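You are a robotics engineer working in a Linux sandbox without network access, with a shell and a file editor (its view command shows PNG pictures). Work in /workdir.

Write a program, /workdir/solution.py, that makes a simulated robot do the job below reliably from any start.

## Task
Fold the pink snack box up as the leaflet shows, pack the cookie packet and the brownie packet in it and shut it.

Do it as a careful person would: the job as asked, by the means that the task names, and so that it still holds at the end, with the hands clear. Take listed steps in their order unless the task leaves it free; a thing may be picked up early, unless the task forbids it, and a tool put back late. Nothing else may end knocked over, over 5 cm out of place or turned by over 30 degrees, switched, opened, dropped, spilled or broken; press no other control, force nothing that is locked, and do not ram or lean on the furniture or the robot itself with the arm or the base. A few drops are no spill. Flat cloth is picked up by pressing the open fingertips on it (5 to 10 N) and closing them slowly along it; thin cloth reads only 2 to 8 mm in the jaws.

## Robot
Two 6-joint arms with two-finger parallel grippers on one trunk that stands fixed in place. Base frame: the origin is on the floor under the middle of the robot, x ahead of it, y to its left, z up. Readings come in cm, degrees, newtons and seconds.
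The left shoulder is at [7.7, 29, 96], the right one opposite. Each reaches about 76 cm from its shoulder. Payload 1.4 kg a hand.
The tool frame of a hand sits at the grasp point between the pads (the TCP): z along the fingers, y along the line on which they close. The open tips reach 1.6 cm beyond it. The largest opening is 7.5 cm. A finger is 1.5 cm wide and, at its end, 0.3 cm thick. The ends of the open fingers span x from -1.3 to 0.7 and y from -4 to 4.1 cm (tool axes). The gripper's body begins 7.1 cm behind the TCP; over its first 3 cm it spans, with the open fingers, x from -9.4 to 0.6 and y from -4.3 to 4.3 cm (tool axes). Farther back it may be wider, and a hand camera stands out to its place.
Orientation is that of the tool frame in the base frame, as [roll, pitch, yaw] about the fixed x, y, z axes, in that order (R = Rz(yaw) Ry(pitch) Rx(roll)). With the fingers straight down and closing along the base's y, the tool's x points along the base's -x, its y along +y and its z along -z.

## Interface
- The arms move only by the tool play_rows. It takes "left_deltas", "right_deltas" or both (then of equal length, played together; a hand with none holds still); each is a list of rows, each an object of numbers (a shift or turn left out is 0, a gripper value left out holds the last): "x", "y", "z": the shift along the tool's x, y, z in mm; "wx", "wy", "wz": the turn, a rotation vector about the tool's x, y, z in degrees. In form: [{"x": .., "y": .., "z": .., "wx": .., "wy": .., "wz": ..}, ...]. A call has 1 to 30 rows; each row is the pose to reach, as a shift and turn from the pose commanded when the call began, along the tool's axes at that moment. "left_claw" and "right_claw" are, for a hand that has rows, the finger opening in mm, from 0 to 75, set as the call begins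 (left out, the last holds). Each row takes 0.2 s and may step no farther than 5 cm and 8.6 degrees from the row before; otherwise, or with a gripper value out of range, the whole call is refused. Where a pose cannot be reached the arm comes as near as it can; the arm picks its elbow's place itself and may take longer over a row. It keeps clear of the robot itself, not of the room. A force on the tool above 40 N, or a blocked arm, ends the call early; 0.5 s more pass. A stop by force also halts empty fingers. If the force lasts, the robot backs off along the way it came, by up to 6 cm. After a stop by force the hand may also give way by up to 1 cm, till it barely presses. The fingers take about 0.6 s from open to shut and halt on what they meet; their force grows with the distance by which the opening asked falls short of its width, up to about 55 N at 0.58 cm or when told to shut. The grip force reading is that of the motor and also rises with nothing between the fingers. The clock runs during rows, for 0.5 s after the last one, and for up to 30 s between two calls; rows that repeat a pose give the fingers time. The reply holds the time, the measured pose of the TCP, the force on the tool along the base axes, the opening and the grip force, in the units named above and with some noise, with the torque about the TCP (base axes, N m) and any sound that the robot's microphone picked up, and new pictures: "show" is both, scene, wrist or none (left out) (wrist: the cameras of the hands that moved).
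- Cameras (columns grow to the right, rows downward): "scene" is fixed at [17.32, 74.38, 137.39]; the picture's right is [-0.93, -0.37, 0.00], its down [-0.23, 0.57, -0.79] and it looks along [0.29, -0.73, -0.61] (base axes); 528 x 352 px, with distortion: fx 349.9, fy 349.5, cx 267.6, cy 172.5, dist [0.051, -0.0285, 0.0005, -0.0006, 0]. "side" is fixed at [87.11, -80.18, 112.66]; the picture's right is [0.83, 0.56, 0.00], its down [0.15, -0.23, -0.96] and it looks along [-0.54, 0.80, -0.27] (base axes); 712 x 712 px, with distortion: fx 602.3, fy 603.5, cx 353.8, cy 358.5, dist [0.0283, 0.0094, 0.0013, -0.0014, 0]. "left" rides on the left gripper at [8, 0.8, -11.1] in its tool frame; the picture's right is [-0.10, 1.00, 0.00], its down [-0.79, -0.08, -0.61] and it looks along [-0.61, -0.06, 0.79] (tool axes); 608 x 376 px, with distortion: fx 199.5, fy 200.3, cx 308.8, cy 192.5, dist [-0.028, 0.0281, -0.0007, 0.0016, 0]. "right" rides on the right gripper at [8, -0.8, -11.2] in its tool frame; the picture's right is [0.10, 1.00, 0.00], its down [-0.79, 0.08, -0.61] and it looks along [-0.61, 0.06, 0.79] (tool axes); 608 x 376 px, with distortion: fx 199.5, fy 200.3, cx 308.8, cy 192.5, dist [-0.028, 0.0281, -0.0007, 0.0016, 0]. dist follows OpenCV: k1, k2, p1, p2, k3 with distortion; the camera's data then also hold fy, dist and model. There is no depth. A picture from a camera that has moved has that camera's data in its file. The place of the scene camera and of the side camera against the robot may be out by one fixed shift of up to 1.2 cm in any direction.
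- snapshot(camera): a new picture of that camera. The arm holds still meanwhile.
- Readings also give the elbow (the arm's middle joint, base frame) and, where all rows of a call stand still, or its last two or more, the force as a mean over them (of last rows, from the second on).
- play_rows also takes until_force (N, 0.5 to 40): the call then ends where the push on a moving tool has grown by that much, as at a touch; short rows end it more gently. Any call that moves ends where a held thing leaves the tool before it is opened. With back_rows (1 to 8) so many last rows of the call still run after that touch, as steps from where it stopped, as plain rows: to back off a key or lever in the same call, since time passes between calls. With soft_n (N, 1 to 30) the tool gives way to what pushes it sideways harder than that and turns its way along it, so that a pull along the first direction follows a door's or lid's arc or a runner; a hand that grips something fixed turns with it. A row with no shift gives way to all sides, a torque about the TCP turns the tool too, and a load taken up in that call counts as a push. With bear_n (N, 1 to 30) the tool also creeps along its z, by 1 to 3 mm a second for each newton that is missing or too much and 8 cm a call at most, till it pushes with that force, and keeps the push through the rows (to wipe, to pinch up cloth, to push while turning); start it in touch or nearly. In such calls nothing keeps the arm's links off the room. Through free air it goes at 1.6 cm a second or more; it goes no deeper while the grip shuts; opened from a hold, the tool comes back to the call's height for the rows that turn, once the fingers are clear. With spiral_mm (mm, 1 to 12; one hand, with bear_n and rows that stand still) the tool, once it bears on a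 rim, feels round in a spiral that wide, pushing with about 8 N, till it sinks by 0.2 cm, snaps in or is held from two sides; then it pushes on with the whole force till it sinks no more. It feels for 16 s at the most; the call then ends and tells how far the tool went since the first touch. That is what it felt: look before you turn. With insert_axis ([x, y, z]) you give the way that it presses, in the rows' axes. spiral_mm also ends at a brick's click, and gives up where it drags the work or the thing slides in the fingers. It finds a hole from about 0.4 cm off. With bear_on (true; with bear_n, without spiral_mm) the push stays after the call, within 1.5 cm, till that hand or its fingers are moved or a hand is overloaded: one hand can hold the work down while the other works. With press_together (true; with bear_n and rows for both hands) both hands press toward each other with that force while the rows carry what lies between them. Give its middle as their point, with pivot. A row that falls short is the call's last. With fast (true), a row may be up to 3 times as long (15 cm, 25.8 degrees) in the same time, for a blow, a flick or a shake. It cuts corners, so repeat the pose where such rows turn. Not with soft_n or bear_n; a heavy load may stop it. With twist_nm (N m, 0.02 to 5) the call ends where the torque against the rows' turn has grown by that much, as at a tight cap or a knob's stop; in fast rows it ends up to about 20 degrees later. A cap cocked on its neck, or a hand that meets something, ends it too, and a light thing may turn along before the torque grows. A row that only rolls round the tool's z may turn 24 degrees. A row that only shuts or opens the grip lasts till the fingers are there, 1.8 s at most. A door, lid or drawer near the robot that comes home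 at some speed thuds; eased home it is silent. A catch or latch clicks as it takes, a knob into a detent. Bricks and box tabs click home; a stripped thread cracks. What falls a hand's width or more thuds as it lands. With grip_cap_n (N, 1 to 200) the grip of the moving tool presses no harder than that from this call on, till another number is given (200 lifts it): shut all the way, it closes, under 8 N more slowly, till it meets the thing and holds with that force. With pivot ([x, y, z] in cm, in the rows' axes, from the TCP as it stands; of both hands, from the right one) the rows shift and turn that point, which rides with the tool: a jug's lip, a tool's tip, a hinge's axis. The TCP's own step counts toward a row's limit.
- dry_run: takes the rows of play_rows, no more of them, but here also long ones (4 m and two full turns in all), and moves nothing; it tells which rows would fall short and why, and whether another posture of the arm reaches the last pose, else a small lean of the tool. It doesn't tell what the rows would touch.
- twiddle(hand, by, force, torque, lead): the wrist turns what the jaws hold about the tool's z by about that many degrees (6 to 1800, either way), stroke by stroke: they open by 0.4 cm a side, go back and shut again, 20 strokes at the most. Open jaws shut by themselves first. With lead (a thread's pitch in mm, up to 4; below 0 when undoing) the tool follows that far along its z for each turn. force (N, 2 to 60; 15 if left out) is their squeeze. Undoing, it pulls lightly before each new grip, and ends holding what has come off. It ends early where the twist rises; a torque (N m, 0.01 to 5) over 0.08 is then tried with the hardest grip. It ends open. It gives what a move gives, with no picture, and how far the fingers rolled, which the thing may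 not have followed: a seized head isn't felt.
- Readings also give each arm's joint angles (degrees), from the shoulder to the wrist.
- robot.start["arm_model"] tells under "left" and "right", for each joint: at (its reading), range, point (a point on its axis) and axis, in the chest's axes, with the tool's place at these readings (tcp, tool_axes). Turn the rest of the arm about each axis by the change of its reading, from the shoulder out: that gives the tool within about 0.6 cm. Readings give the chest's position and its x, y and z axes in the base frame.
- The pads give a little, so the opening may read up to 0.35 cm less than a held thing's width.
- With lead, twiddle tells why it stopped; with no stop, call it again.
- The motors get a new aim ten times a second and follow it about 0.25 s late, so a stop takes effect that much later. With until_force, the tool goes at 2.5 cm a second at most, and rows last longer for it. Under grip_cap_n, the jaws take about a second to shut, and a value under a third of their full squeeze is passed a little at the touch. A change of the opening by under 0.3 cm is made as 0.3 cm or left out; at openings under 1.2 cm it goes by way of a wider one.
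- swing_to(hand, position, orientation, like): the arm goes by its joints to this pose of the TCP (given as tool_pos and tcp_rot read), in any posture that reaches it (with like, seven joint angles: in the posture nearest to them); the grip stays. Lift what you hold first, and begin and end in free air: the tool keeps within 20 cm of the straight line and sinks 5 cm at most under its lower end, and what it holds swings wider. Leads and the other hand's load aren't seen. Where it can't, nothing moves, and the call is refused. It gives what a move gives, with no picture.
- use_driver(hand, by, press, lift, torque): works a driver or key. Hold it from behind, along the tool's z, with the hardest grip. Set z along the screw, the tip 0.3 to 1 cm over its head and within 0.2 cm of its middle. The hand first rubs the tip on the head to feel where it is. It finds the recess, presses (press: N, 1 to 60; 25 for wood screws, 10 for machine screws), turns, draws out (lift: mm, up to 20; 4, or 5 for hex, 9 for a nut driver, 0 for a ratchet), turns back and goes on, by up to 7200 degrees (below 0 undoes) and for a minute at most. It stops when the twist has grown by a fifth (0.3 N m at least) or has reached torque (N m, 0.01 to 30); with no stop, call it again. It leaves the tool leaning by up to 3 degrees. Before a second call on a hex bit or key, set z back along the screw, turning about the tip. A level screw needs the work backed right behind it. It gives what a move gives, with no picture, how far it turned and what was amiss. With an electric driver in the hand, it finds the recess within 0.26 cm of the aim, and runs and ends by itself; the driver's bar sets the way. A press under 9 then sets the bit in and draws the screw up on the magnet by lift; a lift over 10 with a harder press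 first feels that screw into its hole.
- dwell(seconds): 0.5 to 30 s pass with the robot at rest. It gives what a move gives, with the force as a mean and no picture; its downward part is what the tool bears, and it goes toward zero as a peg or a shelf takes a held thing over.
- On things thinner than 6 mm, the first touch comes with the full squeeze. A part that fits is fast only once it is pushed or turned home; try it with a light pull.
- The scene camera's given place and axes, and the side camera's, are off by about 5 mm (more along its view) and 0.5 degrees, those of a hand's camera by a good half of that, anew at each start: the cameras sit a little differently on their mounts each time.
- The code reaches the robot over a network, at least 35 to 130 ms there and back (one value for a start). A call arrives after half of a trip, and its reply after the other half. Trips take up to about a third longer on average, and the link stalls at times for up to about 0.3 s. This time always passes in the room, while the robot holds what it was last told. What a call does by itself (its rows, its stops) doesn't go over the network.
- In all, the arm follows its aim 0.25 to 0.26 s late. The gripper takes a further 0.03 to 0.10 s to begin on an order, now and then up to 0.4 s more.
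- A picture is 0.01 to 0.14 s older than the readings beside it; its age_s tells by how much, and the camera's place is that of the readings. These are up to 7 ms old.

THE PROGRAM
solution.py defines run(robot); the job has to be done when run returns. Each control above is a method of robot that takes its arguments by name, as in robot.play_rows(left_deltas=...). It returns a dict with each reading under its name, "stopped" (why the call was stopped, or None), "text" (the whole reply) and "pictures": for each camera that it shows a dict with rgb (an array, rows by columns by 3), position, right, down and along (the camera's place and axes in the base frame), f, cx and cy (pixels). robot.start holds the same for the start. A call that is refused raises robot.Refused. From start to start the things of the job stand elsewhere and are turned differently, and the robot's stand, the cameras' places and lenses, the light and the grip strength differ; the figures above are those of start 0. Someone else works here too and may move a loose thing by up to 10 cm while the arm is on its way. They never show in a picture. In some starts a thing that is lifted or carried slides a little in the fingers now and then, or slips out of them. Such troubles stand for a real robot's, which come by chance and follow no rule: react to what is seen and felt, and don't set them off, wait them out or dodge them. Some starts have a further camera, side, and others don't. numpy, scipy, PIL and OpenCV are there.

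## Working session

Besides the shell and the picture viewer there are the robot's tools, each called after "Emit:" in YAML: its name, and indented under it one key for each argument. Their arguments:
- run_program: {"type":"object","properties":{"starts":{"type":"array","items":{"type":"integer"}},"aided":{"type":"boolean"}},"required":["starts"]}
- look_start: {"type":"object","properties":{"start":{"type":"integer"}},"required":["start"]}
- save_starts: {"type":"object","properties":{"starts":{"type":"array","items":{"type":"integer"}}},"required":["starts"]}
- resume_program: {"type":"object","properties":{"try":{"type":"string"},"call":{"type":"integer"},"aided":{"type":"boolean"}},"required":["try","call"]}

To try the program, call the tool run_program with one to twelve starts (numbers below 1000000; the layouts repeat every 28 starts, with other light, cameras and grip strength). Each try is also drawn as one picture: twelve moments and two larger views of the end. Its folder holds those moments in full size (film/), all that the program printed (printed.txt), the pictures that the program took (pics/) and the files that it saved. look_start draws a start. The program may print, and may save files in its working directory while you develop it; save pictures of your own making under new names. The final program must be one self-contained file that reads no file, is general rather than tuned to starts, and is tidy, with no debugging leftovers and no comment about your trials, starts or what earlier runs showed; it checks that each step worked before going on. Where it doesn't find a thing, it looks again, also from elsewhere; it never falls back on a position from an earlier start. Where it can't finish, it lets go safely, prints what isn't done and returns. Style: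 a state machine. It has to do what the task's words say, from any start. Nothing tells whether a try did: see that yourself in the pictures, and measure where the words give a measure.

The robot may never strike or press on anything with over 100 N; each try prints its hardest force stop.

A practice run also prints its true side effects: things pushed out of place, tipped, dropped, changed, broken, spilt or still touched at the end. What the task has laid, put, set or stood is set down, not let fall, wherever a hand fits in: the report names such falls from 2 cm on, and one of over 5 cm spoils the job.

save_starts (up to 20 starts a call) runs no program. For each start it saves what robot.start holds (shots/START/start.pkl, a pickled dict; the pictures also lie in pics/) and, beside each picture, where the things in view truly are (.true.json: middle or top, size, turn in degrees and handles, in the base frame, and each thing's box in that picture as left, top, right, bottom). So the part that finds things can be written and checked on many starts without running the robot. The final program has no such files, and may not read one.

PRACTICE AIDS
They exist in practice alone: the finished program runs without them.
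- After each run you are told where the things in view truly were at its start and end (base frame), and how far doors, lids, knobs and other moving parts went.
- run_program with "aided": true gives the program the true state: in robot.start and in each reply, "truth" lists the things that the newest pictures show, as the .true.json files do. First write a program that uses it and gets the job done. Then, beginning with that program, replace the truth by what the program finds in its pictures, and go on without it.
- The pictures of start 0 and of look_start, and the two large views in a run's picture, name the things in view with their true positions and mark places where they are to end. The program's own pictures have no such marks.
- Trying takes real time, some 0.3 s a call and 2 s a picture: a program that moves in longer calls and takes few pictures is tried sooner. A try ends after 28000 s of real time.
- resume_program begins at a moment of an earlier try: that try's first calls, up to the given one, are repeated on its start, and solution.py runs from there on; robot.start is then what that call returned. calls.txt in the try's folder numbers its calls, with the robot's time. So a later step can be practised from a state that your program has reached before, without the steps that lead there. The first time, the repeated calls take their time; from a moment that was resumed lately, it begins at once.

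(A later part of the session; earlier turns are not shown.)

```bash
cd /workdir && ls && wc -l src/*.py *.py
```

```text
__pycache__
an1.py
an2.py
an3.py
an4.py
cal.pkl
cal0.py
cal1.py
e1.py
e2.py
e3.py
e4.py
e5.py
e6.py
e7.py
e8.py
fake.py
fing.pkl
fing.py
fing2.py
geo.py
last.sh
ld.py
mk.sh
mont.py
ortho.npy
ov.py
pics
polys.py
runs
shots
solution.py
src
start0
t1.py
top.py
v
   199 src/arm.py
    67 src/dev.py
    25 src/dev0.py
     8 src/devv.py
   118 src/kin.py
   137 src/model.py
    67 src/rig0.py
   277 src/see.py
    27 an1.py
    15 an2.py
     9 an3.py
    27 an4.py
    74 cal0.py
    33 cal1.py
    12 e1.py
    29 e2.py
    36 e3.py
    31 e4.py
    56 e5.py
    53 e6.py
    57 e7.py
    66 e8.py
    43 fake.py
    20 fing.py
    25 fing2.py
    25 geo.py
    16 ld.py
    14 mont.py
    18 ov.py
     4 polys.py
   872 solution.py
    20 t1.py
    26 top.py
  2506 total
```

```bash
cd /workdir && cat src/kin.py src/model.py
```

```text
import math
import time

import cv2
import numpy as np
from scipy.spatial.transform import Rotation

UP = np.array([0.0, 0.0, 1.0])


def unit(v):
    v = np.asarray(v, float)
    return v / np.linalg.norm(v)


def rot(axis, deg):
    return Rotation.from_rotvec(unit(axis) * math.radians(deg)).as_matrix()


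def pose(R=None, p=(0, 0, 0)):
    T = np.eye(4)
    if R is not None:
        T[:3, :3] = R
    T[:3, 3] = p
    return T


def inv(T):
    return pose(T[:3, :3].T, -T[:3, :3].T @ T[:3, 3])


def apply(T, P):
    return np.asarray(P, float) @ T[:3, :3].T + T[:3, 3]


def turn_of(R):
    return np.degrees(Rotation.from_matrix(R).as_rotvec())


def from_turn(w):
    return Rotation.from_rotvec(np.radians(w)).as_matrix()


def aim(z, x):
    """Tool axes with the fingers along z and the camera side as near to x as may be."""
    z = unit(z)
    x = unit(np.asarray(x, float) - z * np.dot(x, z))
    return np.column_stack([x, np.cross(z, x), z])


def blend(A, B, s):
    R = A[:3, :3] @ from_turn(s * turn_of(A[:3, :3].T @ B[:3, :3]))
    return pose(R, A[:3, 3] + s * (B[:3, 3] - A[:3, 3]))


BASE = {'left': np.array([6.0, 30.0, 96.0]), 'right': np.array([6.0, -30.0, 96.0])}
UPPER, FORE, FORE_BEND, LINK4, LINK6, TOOL_OFF = 26.4, 25.22, 13.77, 7.4, 16.65, 4.4
LIMITS = np.array([[-148, 173], [-88, 118], [2, 175], [-88, 88], [2, 178], [-118, 118]], float)


def solve_arm(side, T):
    """Joint angles (base, shoulder, elbow, pitch, swing, roll), the spare reach and the link points."""
    x, z, p = T[:3, 0], T[:3, 2], T[:3, 3]
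    W = p - TOOL_OFF * x - LINK6 * z - BASE[side]
    a = math.atan2(W[1], W[0])
    r = np.array([math.cos(a), math.sin(a), 0.0])
    n = np.array([-r[1], r[0], 0.0])
    swing = math.asin(np.clip(z @ n, -1, 1))
    dip = math.atan2(-z[2], z @ r)
    d = math.cos(dip) * r - math.sin(dip) * UP
    P = W - LINK4 * d - 2.0 * r
    u, v = P @ r, P[2]
    L = math.hypot(u, v)
    spare = UPPER + FORE - L
    c = np.clip((L * L - UPPER ** 2 - FORE ** 2) / (2 * UPPER * FORE), -1, 1)
    bend = math.acos(c)
    lean = math.atan2(u, v) - math.atan2(FORE * math.sin(bend), UPPER + FORE * c)
    q2, q3 = math.degrees(lean), math.degrees(bend) + FORE_BEND
    q4 = math.degrees(dip) + 90 - q2 - q3
    x0 = np.cross(n, d)
    q6 = math.degrees(math.atan2(np.cross(x0, x) @ z, x0 @ x))
    q = np.array([math.degrees(a), q2, q3, q4, 90 + math.degrees(swing), q6])
    S = BASE[side] + 2.0 * r
    elbow = S + UPPER * (math.sin(lean) * r + math.cos(lean) * UP)
    return q, spare, np.array([S, elbow, S + P, BASE[side] + W])


def forward(side, q):
    """Tool pose at these joint angles, and the Jacobian there (metres and radians)."""
    a, q2, q3, q4, q5, q6 = np.radians(q)
    r = np.array([math.cos(a), math.sin(a), 0.0])
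    n = np.array([-r[1], r[0], 0.0])
    S = BASE[side] + 2.0 * r
    E = S + UPPER * (math.sin(q2) * r + math.cos(q2) * UP)
    b = q2 + q3 - math.radians(FORE_BEND)
    P = E + FORE * (math.sin(b) * r + math.cos(b) * UP)
    dip = q2 + q3 + q4 - math.pi / 2
    d = math.cos(dip) * r - math.sin(dip) * UP
    W = P + LINK4 * d
    z = math.sin(q5) * d - math.cos(q5) * n
    x0 = np.cross(n, d)
    x = math.cos(q6) * x0 + math.sin(q6) * np.cross(z, x0)
    T = pose(np.column_stack([x, np.cross(z, x), z]), W + TOOL_OFF * x + LINK6 * z)
    axes = np.array([UP, n, n, n, -x0, z])
    points = np.array([BASE[side], S, E, P, W, W])
    return T, np.vstack([np.cross(axes, T[:3, 3] - points).T / 100, axes.T])


def slack(side, T):
    """How far the pose is from the arm's limits, in degrees (below 0: out of reach)."""
    q, spare, _ = solve_arm(side, T)
    m = min((q - LIMITS[:, 0]).min(), (LIMITS[:, 1] - q).min())
    return min(m, (spare - 0.3) * 10)


def read_pose(reply, side):
    R = Rotation.from_euler('xyz', reply[side + '_tcp_rot'], degrees=True).as_matrix()
    return pose(R, reply[side + '_tool_pos'])


# ---------------------------------------------------------------- the box
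# Box frame: x along the long walls, y toward the lid, z up from the table; cm.
CARD = 0.26
HALF_X, HALF_Y, WALL = 8.83, 6.15, 5.33


def _mirror(points):
    return [(-x, y) for x, y in points[::-1]]


def _panels():
    """name: (parent, point on the crease, axis of the fold, outline on the flat blank)."""
    arc = [(math.cos(a), -11.48 + math.sin(a)) for a in np.radians([180, 135, 90, 45, 0])]
    tuck = [(7.33, 23.45), (7.33, 26.2), (6.8, 27.4), (5.6, 27.95)]
    P = {'base': (None, (0, 0), (1, 0), [(-8.83, -6.15), (8.83, -6.15), (8.83, 6.15), (-8.83, 6.15)]),
         'front': ('base', (0, -6.15), (-1, 0),
                   [(-8.5, -11.48)] + arc + [(8.5, -11.48), (8.5, -6.15), (-8.5, -6.15)]),
         'back': ('base', (0, 6.15), (1, 0), [(-8.5, 6.15), (8.5, 6.15), (8.5, 11.48), (-8.5, 11.48)]),
         'lid': ('back', (0, 11.48), (1, 0), [(-7.69, 11.48), (7.69, 11.48), (7.69, 23.45), (-7.69, 23.45)]),
         'tuck': ('lid', (0, 23.45), (1, 0), tuck + _mirror(tuck))}
    ear = [(8.5, 6.5), (13.8, 6.5), (14.2, 6.9), (14.2, 9.7), (11.7, 11.08), (8.5, 11.3)]
    inner = [(14.81, -5.95), (19.9, -5.68), (19.9, -4.4), (20.17, -4.2), (20.17, -2.3), (19.9, -2.1)]
    wing = [(7.69, 11.7), (8.5, 11.8), (9.2, 12.2), (10.2, 13.27), (11.25, 14.85), (12.12, 16.75),
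            (12.12, 21.25), (7.69, 22.8)]
    for s, sign in (('R', 1), ('L', -1)):
        for name, parent, x, outline in (
                ('ear_f', 'front', 8.5, [(a, -b) for a, b in ear[::-1]]),
                ('ear_b', 'back', 8.5, ear),
                ('outer', 'base', 8.83, [(8.83, -6.28), (14.14, -6.28), (14.14, 6.28), (8.83, 6.28)]),
                ('top', 'outer' + s, 14.14, [(14.14, -5.98), (14.81, -5.98), (14.81, 5.98), (14.14, 5.98)]),
                ('inner', 'top' + s, 14.81, inner + [(a, -b) for a, b in inner[::-1]]),
                ('wing', 'lid', 7.69, wing)):
            P[name + s] = (parent, (sign * x, 0), (0, -sign), outline if sign > 0 else _mirror(outline))
    return P


PANELS = _panels()
NAMES = list(PANELS)
HINGES = NAMES[1:]
PARENT = [-1] + [NAMES.index(PANELS[n][0]) for n in HINGES]
PIVOT = np.array([[*PANELS[n][1], CARD / 2] for n in NAMES])
AXIS = np.array([[*PANELS[n][2], 0.0] for n in NAMES])
OUTLINE = [np.array(PANELS[n][3], float) for n in NAMES]
CARRIES = np.eye(len(NAMES), dtype=bool)
for _k in range(1, len(NAMES)):
    CARRIES[:, _k] |= CARRIES[:, PARENT[_k]]


def panel_frames(B, angles):
    """For each panel, the map from the flat blank to where the panel is."""
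    frames = [B]
    for k in range(1, len(NAMES)):
        R = rot(AXIS[k], angles[k - 1])
        frames.append(frames[PARENT[k]] @ pose(R, PIVOT[k] - R @ PIVOT[k]))
    return np.array(frames)


def fold_state(**angles):
    return np.array([float(angles.get(n, angles.get(n[:-1], 0.0))) for n in HINGES])


def inside(outline, P):
    a, b = outline, np.roll(outline, -1, 0)
    x, y = P[:, :1], P[:, 1:2]
    crosses = (a[:, 1] > y) != (b[:, 1] > y)
    at = a[:, 0] + (y - a[:, 1]) * (b[:, 0] - a[:, 0]) / (b[:, 1] - a[:, 1] + 1e-12)
    return (crosses & (x < at)).sum(1) % 2 == 1


def _edge_points(spacing=0.45):
    """Points on the panels' rims: panel, place, outward normal, and the panel joined there (-1: cut edge)."""
    rows = []
    slots = [np.array([(x - 0.22, y - 1.2), (x - 0.22, y + 1.2), (x + 0.22, y + 1.2), (x + 0.22, y - 1.2)])
             for x in (-8.13, 8.13) for y in (-3.25, 3.25)]
    for k, outline in list(enumerate(OUTLINE)) + [(0, s) for s in slots]:
        for a, b in zip(outline, np.roll(outline, -1, 0)):
            length = np.linalg.norm(b - a)
            if length < 0.9:
                continue
            n = np.array([b[1] - a[1], a[0] - b[0]]) / length
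            for s in np.linspace(0.3, length - 0.3, max(2, int(length / spacing))):
                p = a + (b - a) * s / length
                joined = [j for j in range(len(NAMES)) if (PARENT[j] == k or PARENT[k] == j)
                          and inside(OUTLINE[j], (p + 0.05 * n)[None])[0]]
                near = any(inside(OUTLINE[j], (p + 0.3 * n)[None])[0] for j in range(len(NAMES)) if j != k)
                if joined and PARENT[k] == joined[0]:
                    continue
                rows.append([k, *p, CARD / 2, *n, 0, joined[0] if joined else -1, near, not any(outline is o for o in OUTLINE)])
    rows = np.array(rows, float)
    return rows[:, 0].astype(int), rows[:, 1:4], rows[:, 4:7], rows[:, 7].astype(int), rows[:, 9] > 0


RIM_PANEL, RIM_POINT, RIM_NORMAL, RIM_JOINED, RIM_SLOT = _edge_points()


def first_hit(frames, eye, targets):
    """Along the rays from the eye through the targets: the first panel met, and at what share of the way."""
    share = np.full(len(targets), np.inf)
    panel = np.full(len(targets), -1)
    for k, F in enumerate(frames):
        e = (eye - F[:3, 3]) @ F[:3, :3]
        d = (targets - eye) @ F[:3, :3]
        for z in (0.0, CARD):
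            s = (z - e[2]) / np.where(np.abs(d[:, 2]) < 1e-9, 1e-9, d[:, 2])
            P = e[:2] + d[:, :2] * s[:, None]
            i = np.nonzero((s > 0) & (s < share) & (P > OUTLINE[k].min(0)).all(1) & (P < OUTLINE[k].max(0)).all(1))[0]
            i = i[inside(OUTLINE[k], P[i])]
            share[i], panel[i] = s[i], k
    return panel, share


# ---------------------------------------------------------------- the hand
def hand_balls(opening):
    """Balls (x, y, z, radius in the tool frame) that cover the fingers, the gripper and its camera."""
    balls = []
    for sign in (-1, 1):
        for z, xs, r in ((1.4, (0.4, -0.4), 0.22), (0.7, (0.45, -0.2, -0.8), 0.25), (0.0, (0.5, -0.4, -1.2), 0.28),
                         (-0.8, (0.55, -0.5, -1.6), 0.38), (-1.8, (0.5, -0.8, -2.0), 0.6),
                         (-3.0, (0.3, -1.2, -2.6), 0.85), (-4.4, (0.1, -1.8, -3.7), 1.15),
                         (-5.8, (0.0, -2.5, -5.0, -7.5), 1.2)):
            balls += [(x, sign * (opening / 2 + r), z, r) for x in xs]
    balls += [(x, y, -7.9, 1.6) for x in (-0.6, -3.1, -5.7, -8.2) for y in (-3.3, -1.1, 1.1, 3.3)]
    balls += [(-4.4, 0, z, 3.4) for z in (-11, -14, -16.7)]
    balls += [(x, 0, -11.5, 0.8) for x in (0.5, 2.5, 4.5, 6.3)] + [(8.2, 0, -11.4, 1.7)]
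    return np.array(balls)


def arm_balls(side, T, opening):
    """The hand's balls and those of the arm's links, in the base frame."""
    hand = hand_balls(opening)
    S, E, P, W = solve_arm(side, T)[2]
    links = [(*(W + (P - W) * s), 3.8) for s in (0.5, 1.0)]
    links += [(*(P + (E - P) * s), 3.8) for s in np.linspace(0.15, 1, 7)]
    links += [(*(E + (S - E) * s), 4.5) for s in np.linspace(0.15, 1, 6)]
    return np.vstack([np.c_[apply(T, hand[:, :3]), hand[:, 3]], links])
```

```bash
cd /workdir && cat src/see.py src/arm.py
```

```text
# ---------------------------------------------------------------- seeing
class View:
    """One picture with its lens, and the images that edges are sought in."""

    def __init__(self, name, picture):
        self.name, self.rgb = name, np.ascontiguousarray(picture['rgb'][..., :3])
        self.f = np.array([picture['f'], picture.get('fy', picture['f'])])
        self.c = np.array([picture['cx'], picture['cy']])
        self.dist = np.array(picture.get('dist', np.zeros(5)), float)
        axes = np.column_stack([picture['right'], picture['down'], picture['along']])
        self.given = pose(Rotation.from_matrix(axes).as_matrix(), picture['position'])
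        self.size = np.array(self.rgb.shape[1::-1])
        im = cv2.GaussianBlur(self.rgb.astype(np.float32), (0, 0), 0.7)
        self.red = im[..., 0] - im[..., 1]
        self.light = np.log(im[..., 0] + im[..., 1] + im[..., 2] + 15)
        self.pink = pink_mask(im).astype(np.float32)
        self.nudge = np.zeros(6)
        self.joints = None
        self.balls = np.zeros((0, 4))

    def project(self, T, X):
        P = (X - T[:3, 3]) @ T[:3, :3]
        z = np.maximum(P[..., 2], 0.2)
        x, y = P[..., 0] / z, P[..., 1] / z
        k1, k2, p1, p2, k3 = self.dist
        r = np.minimum(x * x + y * y, 4.0)
        s = 1 + r * (k1 + r * (k2 + r * k3))
        u = np.stack([x * s + 2 * p1 * x * y + p2 * (r + 2 * x * x), y * s + p1 * (r + 2 * y * y) + 2 * p2 * x * y], -1)
        return np.where(P[..., 2:] > 0.2, u * self.f + self.c, -1e4)

    def slopes(self, T, X):
        """How the pixels move with the points: n x 2 x 3."""
        u = self.project(T, X)
        return np.stack([(self.project(T, X + 0.01 * e) - u) * 100 for e in np.eye(3)], -1)

    def rays(self, T, pixels):
        K = np.array([[self.f[0], 0, self.c[0]], [0, self.f[1], self.c[1]], [0, 0, 1]])
        x = cv2.undistortPoints(np.asarray(pixels, float).reshape(-1, 1, 2), K, self.dist).reshape(-1, 2)
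        return np.c_[x, np.ones(len(x))] @ T[:3, :3].T

    def within(self, u, margin=3):
        return ((u > margin) & (u < self.size - 1 - margin)).all(-1)

    def hidden(self, T, X, margin=0.25):
        """Which points lie behind the robot."""
        d = X - T[:3, 3]
        length = np.linalg.norm(d, axis=1, keepdims=True)
        c = self.balls[:, :3] - T[:3, 3]
        along = (d / length) @ c.T
        across = (c * c).sum(1) - along ** 2
        reach = self.balls[:, 3] * 1.15 + margin
        return ((along > 3.0) & (along < length + 0.5 * reach) & (across < reach ** 2)).any(1)

    def top_view(self, T, image, xs, ys, z):
        X = np.stack(np.broadcast_arrays(xs[:, None], ys[None, :], z), -1)
        u = self.project(T, X).astype(np.float32)
        return cv2.remap(image, u[..., 0], u[..., 1], cv2.INTER_LINEAR), self.within(u, 1), X


def sample(image, u):
    u = np.clip(u, -5, 5000).astype(np.float32)
    return cv2.remap(image, u[..., 0], u[..., 1], cv2.INTER_LINEAR, borderMode=cv2.BORDER_REPLICATE)


def pink_mask(im):
    r, g, b = im[..., 0] + 1, im[..., 1] + 1, im[..., 2] + 1
    return (r > 70) & (g < 0.88 * r) & (g > 0.42 * r) & (b > 0.85 * g) & (b < 1.03 * r)


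def shifted(T, x):
    return T @ pose(from_turn(x[:3]), x[3:6])


class World:
    """What is known of the box and of the cameras' and joints' errors, as one Gaussian estimate."""
    OFFSET = {'left': slice(0, 6), 'right': slice(6, 12)}
    MOUNT = {'left': slice(12, 18), 'right': slice(18, 24), 'scene': slice(24, 30), 'side': slice(30, 36)}
    TABLE, PLACE, TIP, FOLD = 36, slice(37, 40), slice(40, 43), slice(43, 43 + len(HINGES))
    SIZE = 43 + len(HINGES)
    NUDGE = np.array([0.3, 0.3, 0.3, 0.15, 0.15, 0.15])

    def __init__(self, start):
        self.x = np.zeros(self.SIZE)
        self.x[self.TABLE] = 76.0
        spread = ([1.5, 1.5, 2, 3, 3, 3] * 2 + [0.4, 0.4, 0.4, 0.25, 0.25, 0.25] * 2 + [0.5, 0.5, 0.5, 0.8, 0.8, 1.0] * 2
                  + [0.5, 50, 50, 90, 0.01, 0.01, 0.01] + [0.01] * len(HINGES))
        self.P = np.diag(np.square(spread))
        self.lens = {s: inv(read_pose(start, s)) @ View(s, start['pictures'][s]).given for s in BASE}

    def box(self, x=None):
        x = self.x if x is None else x
        (px, py, yaw), (a, b, lift) = x[self.PLACE], x[self.TIP]
        return pose(rot(UP, yaw) @ from_turn([a, b, 0]), [px, py, x[self.TABLE] + lift])

    def frames(self, x=None):
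        x = self.x if x is None else x
        return panel_frames(self.box(x), x[self.FOLD])

    def index(self, name):
        return self.FOLD.start + HINGES.index(name)

    def angle(self, name):
        return float(self.x[self.index(name)])

    def doubt(self, name):
        return math.sqrt(self.P[self.index(name), self.index(name)])

    def forget(self, i, value, spread):
        self.x[i] = value
        self.P[i, :] = self.P[:, i] = 0
        self.P[i, i] = spread ** 2

    def expect(self, spread=10.0, **angles):
        for name, value in angles.items():
            self.forget(self.index(name), value, spread)

    def loosen(self, shift=0.5, turn=2.0):
        i = np.arange(self.SIZE)[self.PLACE]
        self.P[i, i] += np.square([shift, shift, turn])

    def camera(self, view, x=None, nudge=None):
        x = self.x if x is None else x
        T = view.given
        if view.name in BASE:
            T = forward(view.name, view.joints + x[self.OFFSET[view.name]])[0] @ self.lens[view.name]
        return shifted(shifted(T, x[self.MOUNT[view.name]]), view.nudge if nudge is None else nudge)

    def rim(self, view, T, frames, angles):
        """The rim points that this view should show: place, panel, pixel, normal in the picture, kind."""
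        F = frames[RIM_PANEL]
        X = np.einsum('nij,nj->ni', F[:, :3, :3], RIM_POINT) + F[:, :3, 3]
        N = np.einsum('nij,nj->ni', F[:, :3, :3], RIM_NORMAL)
        Z = F[:, :3, 2]
        along = np.cross(Z, N)
        sight = X - T[:3, 3]
        sight /= np.linalg.norm(sight, axis=1, keepdims=True)
        facing = (Z * sight).sum(1)
        out = np.cross(along, sight) * np.sign(facing)[:, None]
        spread = np.linalg.norm(out, axis=1, keepdims=True)
        out /= np.maximum(spread, 1e-6)
        crease = RIM_JOINED >= 0
        N2 = np.einsum('nij,nj->ni', frames[RIM_JOINED][:, :3, :3], RIM_NORMAL)
        bent = np.abs(angles[RIM_JOINED - 1])
        behind = crease & ((N2 * out).sum(1) < 0)
        X = X + np.where(crease[:, None], np.where(behind[:, None], out, -Z * np.sign(facing)[:, None]),
                         Z * np.sign((Z * out).sum(1))[:, None]) * CARD / 2
        u = view.project(T, X)
        keep = view.within(u) & (spread[:, 0] > 0.3) & (np.abs(facing) > 0.08) & (~crease | behind) & (~crease | (bent > 25))
        i = np.nonzero(keep)[0]
        i = i[~view.hidden(T, X[i])]
        depth = np.linalg.norm(X[i] - T[:3, 3], axis=1)
        step = (out[i] * (depth / view.f[0] * 2.5)[:, None])
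        _, share = first_hit(frames, T[:3, 3], X[i] - 0.2 * step)
        beyond, far = first_hit(frames, T[:3, 3], X[i] + step)
        free = share > 1 - 0.45 / np.maximum(np.abs(facing[i]), 0.3) / depth
        gap = (beyond < 0) | (RIM_SLOT[i] & (beyond == 0))
        free &= gap | ((far - 1) * depth > 0.7)
        i, gap = i[free], gap[free]
        t = view.project(T, X[i] + 0.05 * along[i]) - u[i]
        n = np.c_[t[:, 1], -t[:, 0]] / np.linalg.norm(t, axis=1, keepdims=True)
        n *= np.sign(((view.project(T, X[i] + 0.05 * out[i]) - u[i]) * n).sum(1))[:, None]
        return X[i], RIM_PANEL[i], u[i], n, gap, np.minimum(1.0, np.linalg.norm(t, axis=1) * 9 / 5)

    @staticmethod
    def seek(view, u, n, gap, reach):
        """Along each normal, the offset of the likeliest edge within its reach, and whether there is one."""
        most = int(np.ceil(reach.max())) + 3
        s = np.arange(-most, most + 0.1, 0.5)
        Q = u[:, None] + n[:, None] * s[None, :, None]
        t = np.c_[-n[:, 1], n[:, 0]][:, None] * 1.3
        red, light = ((sample(im, Q) + sample(im, Q + t) + sample(im, Q - t)) / 3 for im in (view.red, view.light))
        pink = sample(view.pink, Q) * view.within(Q, 1)
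        s = s[5:-5]
        level = np.maximum(red[:, :-10], 25)
        cut = (red[:, 3:-7] - red[:, 7:-3]) / level * (red[:, 10:] < 0.6 * level) * view.within(Q[:, 10:], 1)
        shade = np.abs(light[:, 3:-7] - light[:, 7:-3]) * pink[:, 10:]
        strength = np.where(gap[:, None], cut / 0.22, shade / 0.035) * pink[:, :-10]
        score = np.minimum(strength, 2.0 + 0.1 * strength) * np.exp(-0.7 * (s / reach[:, None]) ** 2)
        peak = np.zeros_like(strength, bool)
        peak[:, 1:-1] = (strength[:, 1:-1] >= strength[:, :-2]) & (strength[:, 1:-1] > strength[:, 2:])
        score *= peak & (np.abs(s) <= reach[:, None]) & (strength > 1)
        k = np.clip(score.argmax(1), 1, len(s) - 2)
        i = np.arange(len(k))
        a, b, c = strength[i, k - 1], strength[i, k], strength[i, k + 1]
        return s[k] + 0.5 * np.clip(0.5 * (a - c) / np.minimum(a - 2 * b + c, -1e-6), -0.5, 0.5), score[i, k] > 0

    def jacobian(self, view, x, nudge, X, panel, frames):
        """How points on the panels move, as the camera sees it, with the estimate and the view's own nudge."""
        J = np.zeros((len(X), 3, self.SIZE + 6))
        T, B = self.camera(view, x, nudge), frames[0]
        own = list(range(self.SIZE)[self.MOUNT[view.name]]) + list(range(self.SIZE, self.SIZE + 6))
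        if view.name in BASE:
            own += list(range(self.SIZE)[self.OFFSET[view.name]])
        for j in own:
            y = np.r_[x, nudge]
            y[j] += 0.01
            J[:, :, j] = (apply(T @ inv(self.camera(view, y[:-6], y[-6:])), X) - X) * 100
        for j in range(self.TABLE, self.FOLD.start):
            y = x.copy()
            y[j] += 0.01
            J[:, :, j] = (apply(self.box(y) @ inv(B), X) - X) * 100
        for k in range(1, len(NAMES)):
            moved = CARRIES[k, panel]
            axis, pivot = frames[k][:3, :3] @ AXIS[k], apply(frames[k], PIVOT[k])
            J[moved, :, self.FOLD.start + k - 1] = np.cross(axis, X[moved] - pivot) * math.pi / 180
        return J

    def fit(self, views, rounds=9, guess=None):
        """Bring the estimate to the edges in these views. Gives it, its covariance and how well it agrees."""
        m = self.SIZE
        mean = np.r_[self.x, np.zeros(6 * len(views))]
        P = np.zeros((len(mean),) * 2)
        P[:m, :m] = self.P
        P[m:, m:] = np.diag(np.concatenate([(self.NUDGE * (1 if v.name in BASE else 0.05)) ** 2 for v in views]))
        prior, y, C = np.linalg.inv(P), mean.copy(), P
        if guess is not None:
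            y[:m] = guess
        for turn in range(rounds):
            H, g = prior.copy(), prior @ (mean - y)
            frames = self.frames(y[:m])
            seen, agreed = np.zeros(len(NAMES)), np.zeros(len(NAMES))
            for k, view in enumerate(views):
                cols = np.r_[:m, m + 6 * k:m + 6 * k + 6]
                T = self.camera(view, y[:m], y[cols[-6:]])
                X, panel, u, n, gap, weight = self.rim(view, T, frames, y[self.FOLD])
                if len(X) < 3:
                    continue
                J = self.jacobian(view, y[:m], y[cols[-6:]], X, panel, frames)
                J = np.einsum('ni,nij,njk->nk', n, view.slopes(T, X), J)
                spread = np.sqrt(np.maximum(((J @ P[np.ix_(cols, cols)]) * J).sum(1), 0))
                reach = np.clip(2.5 * np.minimum(spread, 14) * 0.62 ** turn, 2.5, 35)
                d, found = self.seek(view, u, n, gap, reach)
                noise = np.where(gap, 1.0, 1.6) * np.maximum(1.0, reach / 3)
                w = found * weight / noise ** 2 / (1 + (d / np.maximum(0.9, reach / 2.5)) ** 2)
                H[np.ix_(cols, cols)] += J.T @ (J * w[:, None])
                g[cols] += J.T @ (w * d)
                np.add.at(seen, panel, weight * np.where(gap, 1.0, 0.5))
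                np.add.at(agreed, panel, weight * np.where(gap, 1.0, 0.5) * found * (np.abs(d) < 1.6))
            C = np.linalg.inv(H)
            y = y + C @ g
        return {'x': y[:m], 'P': (C[:m, :m] + C[:m, :m].T) / 2, 'nudges': y[m:].reshape(-1, 6), 'seen': seen,
                'agreed': agreed, 'share': agreed.sum() / max(seen.sum(), 1.0)}

    def accept(self, fit, views):
        self.x, self.P = fit['x'], fit['P']
        for view, nudge in zip(views, fit['nudges']):
            view.nudge = nudge

    def fit_tips(self, view, opening):
        """Correct a hand camera's mount by where its own fingertips show against the card."""
        side, count = view.name, 0
        cols = np.arange(self.SIZE)[self.MOUNT[side]]
        for sign in ((-1, 1) if opening > 1 else (0,)):
            X = np.array([[0.72, sign * (opening / 2 + 0.14), 1.6]])
            at = lambda m: view.project(shifted(self.lens[side], m), X)[0]
            u = at(self.x[cols])
            corner = np.round(u).astype(int) - (14, 14)
            patch = view.rgb[corner[1]:corner[1] + 30, corner[0]:corner[0] + 29, 0].astype(np.float32)
            rim = np.r_[patch[:3].ravel(), patch[:12, :2].ravel(), patch[:12, -2:].ravel()]
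            dark, bright = np.percentile(patch, 3), np.median(rim)
            if rim.min() < 0.75 * bright or bright < 2 * dark:
                continue
            mask = cv2.resize(patch, None, fx=4, fy=4, interpolation=cv2.INTER_CUBIC) < (dark + bright) / 2
            ys, xs = np.nonzero(mask)
            top = ys < ys.min() + 8
            if len(ys) < 300 or np.ptp(xs[top]) > 36:
                continue
            found = corner + (np.array([xs[top].mean(), ys.min()]) + 0.5) / 4 - 0.5
            J = np.zeros((2, self.SIZE))
            J[:, cols] = np.array([(at(self.x[cols] + 0.01 * e) - u) * 100 for e in np.eye(6)]).T
            K = self.P @ J.T @ np.linalg.inv(J @ self.P @ J.T + np.eye(2) * 0.5 ** 2)
            self.x = self.x + K @ (found - u)
            self.P = self.P - K @ J @ self.P
            count += 1
        return count


# ---------------------------------------------------------------- moving
STIFFNESS = np.array([80.0, 80.0, 80.0, 10.0, 10.0, 10.0]) * math.pi / 180    # N m per degree
FRICTION = np.array([0.3, 0.95, 0.85, 0.8, 0.72, 0.75])                       # degrees of lag
TIP = np.array([0.0, 0.0, 1.6])


class Step:
    """A pose to pass through, with the force that the fingertips are to exert there."""

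    def __init__(self, T, force=(0, 0, 0), at=TIP):
        self.T, self.force, self.at = T, np.array(force, float), np.array(at, float)

    def toward(self, other, s):
        at = other.at
        A, B = self.T @ pose(None, at), other.T @ pose(None, at)
        return Step(blend(A, B, s) @ pose(None, -at), self.force + s * (other.force - self.force), at)


class Arm:
    """Turns true poses and forces into commands for a soft arm with joint friction."""

    def __init__(self, side, world, start):
        self.side, self.world = side, world
        self.command = read_pose(start, side)
        self.joints = solve_arm(side, self.command)[0]
        self.opening = start[side + '_gripper_width']
        self.way, self.learnt = np.zeros(6), np.zeros((2, 6))
        self.nudge, self.nudged_at = np.zeros(6), self.joints
        self.wanted = self.joints
        self.goal = Step(self.pose())

    def local(self, joints):
        """The part of the last picture's correction that still holds at these joint angles."""
        fade = math.exp(-np.sum(((joints - self.nudged_at) / 40.0) ** 2))
        M = shifted(self.world.lens[self.side], self.world.x[World.MOUNT[self.side]])
        return shifted(M, self.nudge * fade) @ inv(M)

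    def pose(self):
        return forward(self.side, self.joints + self.world.x[World.OFFSET[self.side]])[0] @ self.local(self.joints)

    def joints_for(self, T):
        offset = self.world.x[World.OFFSET[self.side]]
        q = solve_arm(self.side, T)[0] - offset
        return solve_arm(self.side, T @ inv(self.local(q)))[0] - offset

    def strain(self, q, step):
        T, J = forward(self.side, q)
        return J.T @ np.r_[step.force, np.cross(T[:3, :3] @ step.at / 100, step.force)] / STIFFNESS

    def lag(self, q):
        """How far each joint stays behind its command, by the way that it last went."""
        T = forward(self.side, q)[0]
        load = np.linalg.norm((apply(T, (-TOOL_OFF, 0, -LINK6)) - BASE[self.side])[:2]) - 30
        band = FRICTION + (0, 0.037 * load, 0, 0, 0, 0)
        up, down = band + self.learnt[0], self.learnt[1] - band
        return (up + down) / 2 + self.way * (up - down) / 2 - (0, 0.1 + 0.012 * load, 0, 0, 0, 0)

    def plan(self, steps):
        commands = []
        for step in steps:
            q = self.joints_for(step.T)
            self.way = np.clip(self.way + 10 * (q - self.wanted), -1, 1)
            self.wanted, self.goal = q, step
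            aimed = np.clip(q + self.lag(q) + self.strain(q, step), LIMITS[:, 0] + 0.5, LIMITS[:, 1] - 0.5)
            commands.append(forward(self.side, aimed)[0])
        return commands

    def rows(self, commands):
        back, rows = inv(self.command), []
        for T in commands:
            D = back @ T
            rows.append(dict(zip(('x', 'y', 'z', 'wx', 'wy', 'wz'), map(float, np.r_[D[:3, 3] * 10, turn_of(D[:3, :3])]))))
        self.command = commands[-1]
        return rows

    def learn(self):
        """In free air, what is left between the wanted and the reached joint angles is friction."""
        error = self.wanted - self.joints
        self.learnt = np.clip(self.learnt + 0.8 * error * np.array([self.way > 0.8, self.way < -0.8]), -0.8, 0.8)

    def anchor(self):
        """Take the place that the hand has got to as the place that it was sent to."""
        self.goal = Step(self.pose(), self.goal.force, self.goal.at)
        self.wanted = self.joints_for(self.goal.T)

    def force(self):
        """The force that the fingertips exert, from how far the joints stand off their command."""
        T, J = forward(self.side, self.joints)
        off = solve_arm(self.side, self.command)[0] - self.joints - self.lag(self.joints)
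        lever = T[:3, :3] @ self.goal.at / 100
        A = (J[:3] + np.cross(J[3:].T, lever).T).T / STIFFNESS[:, None]
        return np.linalg.lstsq(A, off, rcond=None)[0]


class Rig:
    """The robot's two arms and cameras, and what has been seen with them."""

    def __init__(self, robot):
        self.robot, self.reply = robot, robot.start
        self.world = World(robot.start)
        self.arms = {s: Arm(s, self.world, robot.start) for s in BASE}
        self.heard = []

    def take(self, reply):
        self.reply = reply
        for side, arm in self.arms.items():
            arm.joints = solve_arm(side, read_pose(reply, side))[0]
            arm.opening = reply[side + '_gripper_width']
        return reply

    def swing(self, side, T):
        arm = self.arms[side]
        q = arm.joints_for(T)
        C = forward(side, q)[0]
        angles = Rotation.from_matrix(C[:3, :3]).as_euler('xyz', degrees=True)
        self.take(self.robot.swing_to(hand=side, position=C[:3, 3].tolist(), orientation=angles.tolist()))
        arm.command, arm.goal, arm.wanted = C, Step(T), arm.joints
        arm.way = np.clip((q - arm.joints) / FRICTION, -1, 1)

    def move(self, paths, speed=12.0, turn=30.0, claws=None, rest=1, **options):
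        """Lead the hands through these steps together; speed in cm and turn in degrees a second."""
        claws = claws or {}
        paths = {s: [p if isinstance(p, Step) else Step(p) for p in (path if isinstance(path, list) else [path])]
                 for s, path in paths.items()}
        for side in claws:
            paths.setdefault(side, [self.arms[side].goal])
        count = max(len(p) for p in paths.values())
        paths = {s: [self.arms[s].goal] + p + [p[-1]] * (count - len(p)) for s, p in paths.items()}
        shares = [max(max(np.linalg.norm(apply(p[i].T, TIP) - apply(p[i + 1].T, TIP)) / speed,
                          np.linalg.norm(turn_of(p[i].T[:3, :3].T @ p[i + 1].T[:3, :3])) / turn,
                          np.linalg.norm(p[i].force - p[i + 1].force) / 15, 1e-3) for p in paths.values()) / 0.2
                  for i in range(count)]
        ends = np.r_[0, np.cumsum(shares)]
        marks = np.interp(np.linspace(0, ends[-1], math.ceil(ends[-1]) + 1)[1:], ends, np.arange(count + 1))
        parts = [(min(int(m), count - 1), m - min(int(m), count - 1)) for m in marks] + [(count - 1, 1.0)] * rest
        commands = {s: self.arms[s].plan([p[i].toward(p[i + 1], k) for i, k in parts]) for s, p in paths.items()}
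        return self.play(commands, claws, **options)

    def play(self, commands, claws, **options):
        dense = {s: [] for s in commands}
        for i in range(len(next(iter(commands.values())))):
            last = {s: dense[s][-1] if i else self.arms[s].command for s in commands}
            n = max(math.ceil(max(np.linalg.norm(last[s][:3, 3] - c[i][:3, 3]) / 4.8,
                                  np.linalg.norm(turn_of(last[s][:3, :3].T @ c[i][:3, :3])) / 8.3, 0.1))
                    for s, c in commands.items())
            for s, c in commands.items():
                dense[s] += [blend(last[s], c[i], (k + 1) / n) for k in range(n)]
        for k in range(0, len(next(iter(dense.values()))), 30):
            call = {s + '_deltas': self.arms[s].rows(c[k:k + 30]) for s, c in dense.items()}
            call.update({s + '_claw': float(np.clip(w * 10, 0, 75)) for s, w in claws.items()})
            if self.take(self.robot.play_rows(**call, **options))['stopped']:
                for side in commands:
                    arm = self.arms[side]
                    arm.command, arm.wanted, arm.goal = read_pose(self.reply, side), arm.joints, Step(arm.pose())
                return False
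        return True

    def miss(self, side):
        arm = self.arms[side]
        return apply(arm.goal.T, arm.goal.at) - apply(arm.pose(), arm.goal.at)

    def settle(self, side, within=0.12, tries=3):
        """In free air: correct the command until the fingertips are where they should be."""
        arm = self.arms[side]
        for _ in range(tries):
            arm.learn()
            if np.linalg.norm(self.miss(side)) < within:
                break
            error = arm.joints_for(arm.goal.T) - arm.joints
            arm.way = np.where(np.abs(error) > 0.12, np.sign(error), 0.7 * arm.way)
            self.play({side: arm.plan([arm.goal] * 2)}, {})

    def balls(self):
        return np.vstack([arm_balls(s, a.pose(), a.opening) for s, a in self.arms.items()])

    def view(self, camera):
        view = View(camera, self.robot.snapshot(camera=camera)['pictures'][camera])
        if camera in BASE:
            arm = self.arms[camera]
            view.joints = arm.joints = solve_arm(camera, view.given @ inv(self.world.lens[camera]))[0]
        view.balls = self.balls()
        return view

    def adopt(self, fit, views):
        self.world.accept(fit, views)
        for view in views:
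            if view.name in BASE:
                self.arms[view.name].nudge, self.arms[view.name].nudged_at = view.nudge, view.joints

    def look(self, *cameras):
        views = [self.view(c) for c in cameras]
        for view in views:
            if view.name in BASE:
                self.world.fit_tips(view, self.arms[view.name].opening)
        fit = self.world.fit(views)
        self.adopt(fit, views)
        return fit, views
```

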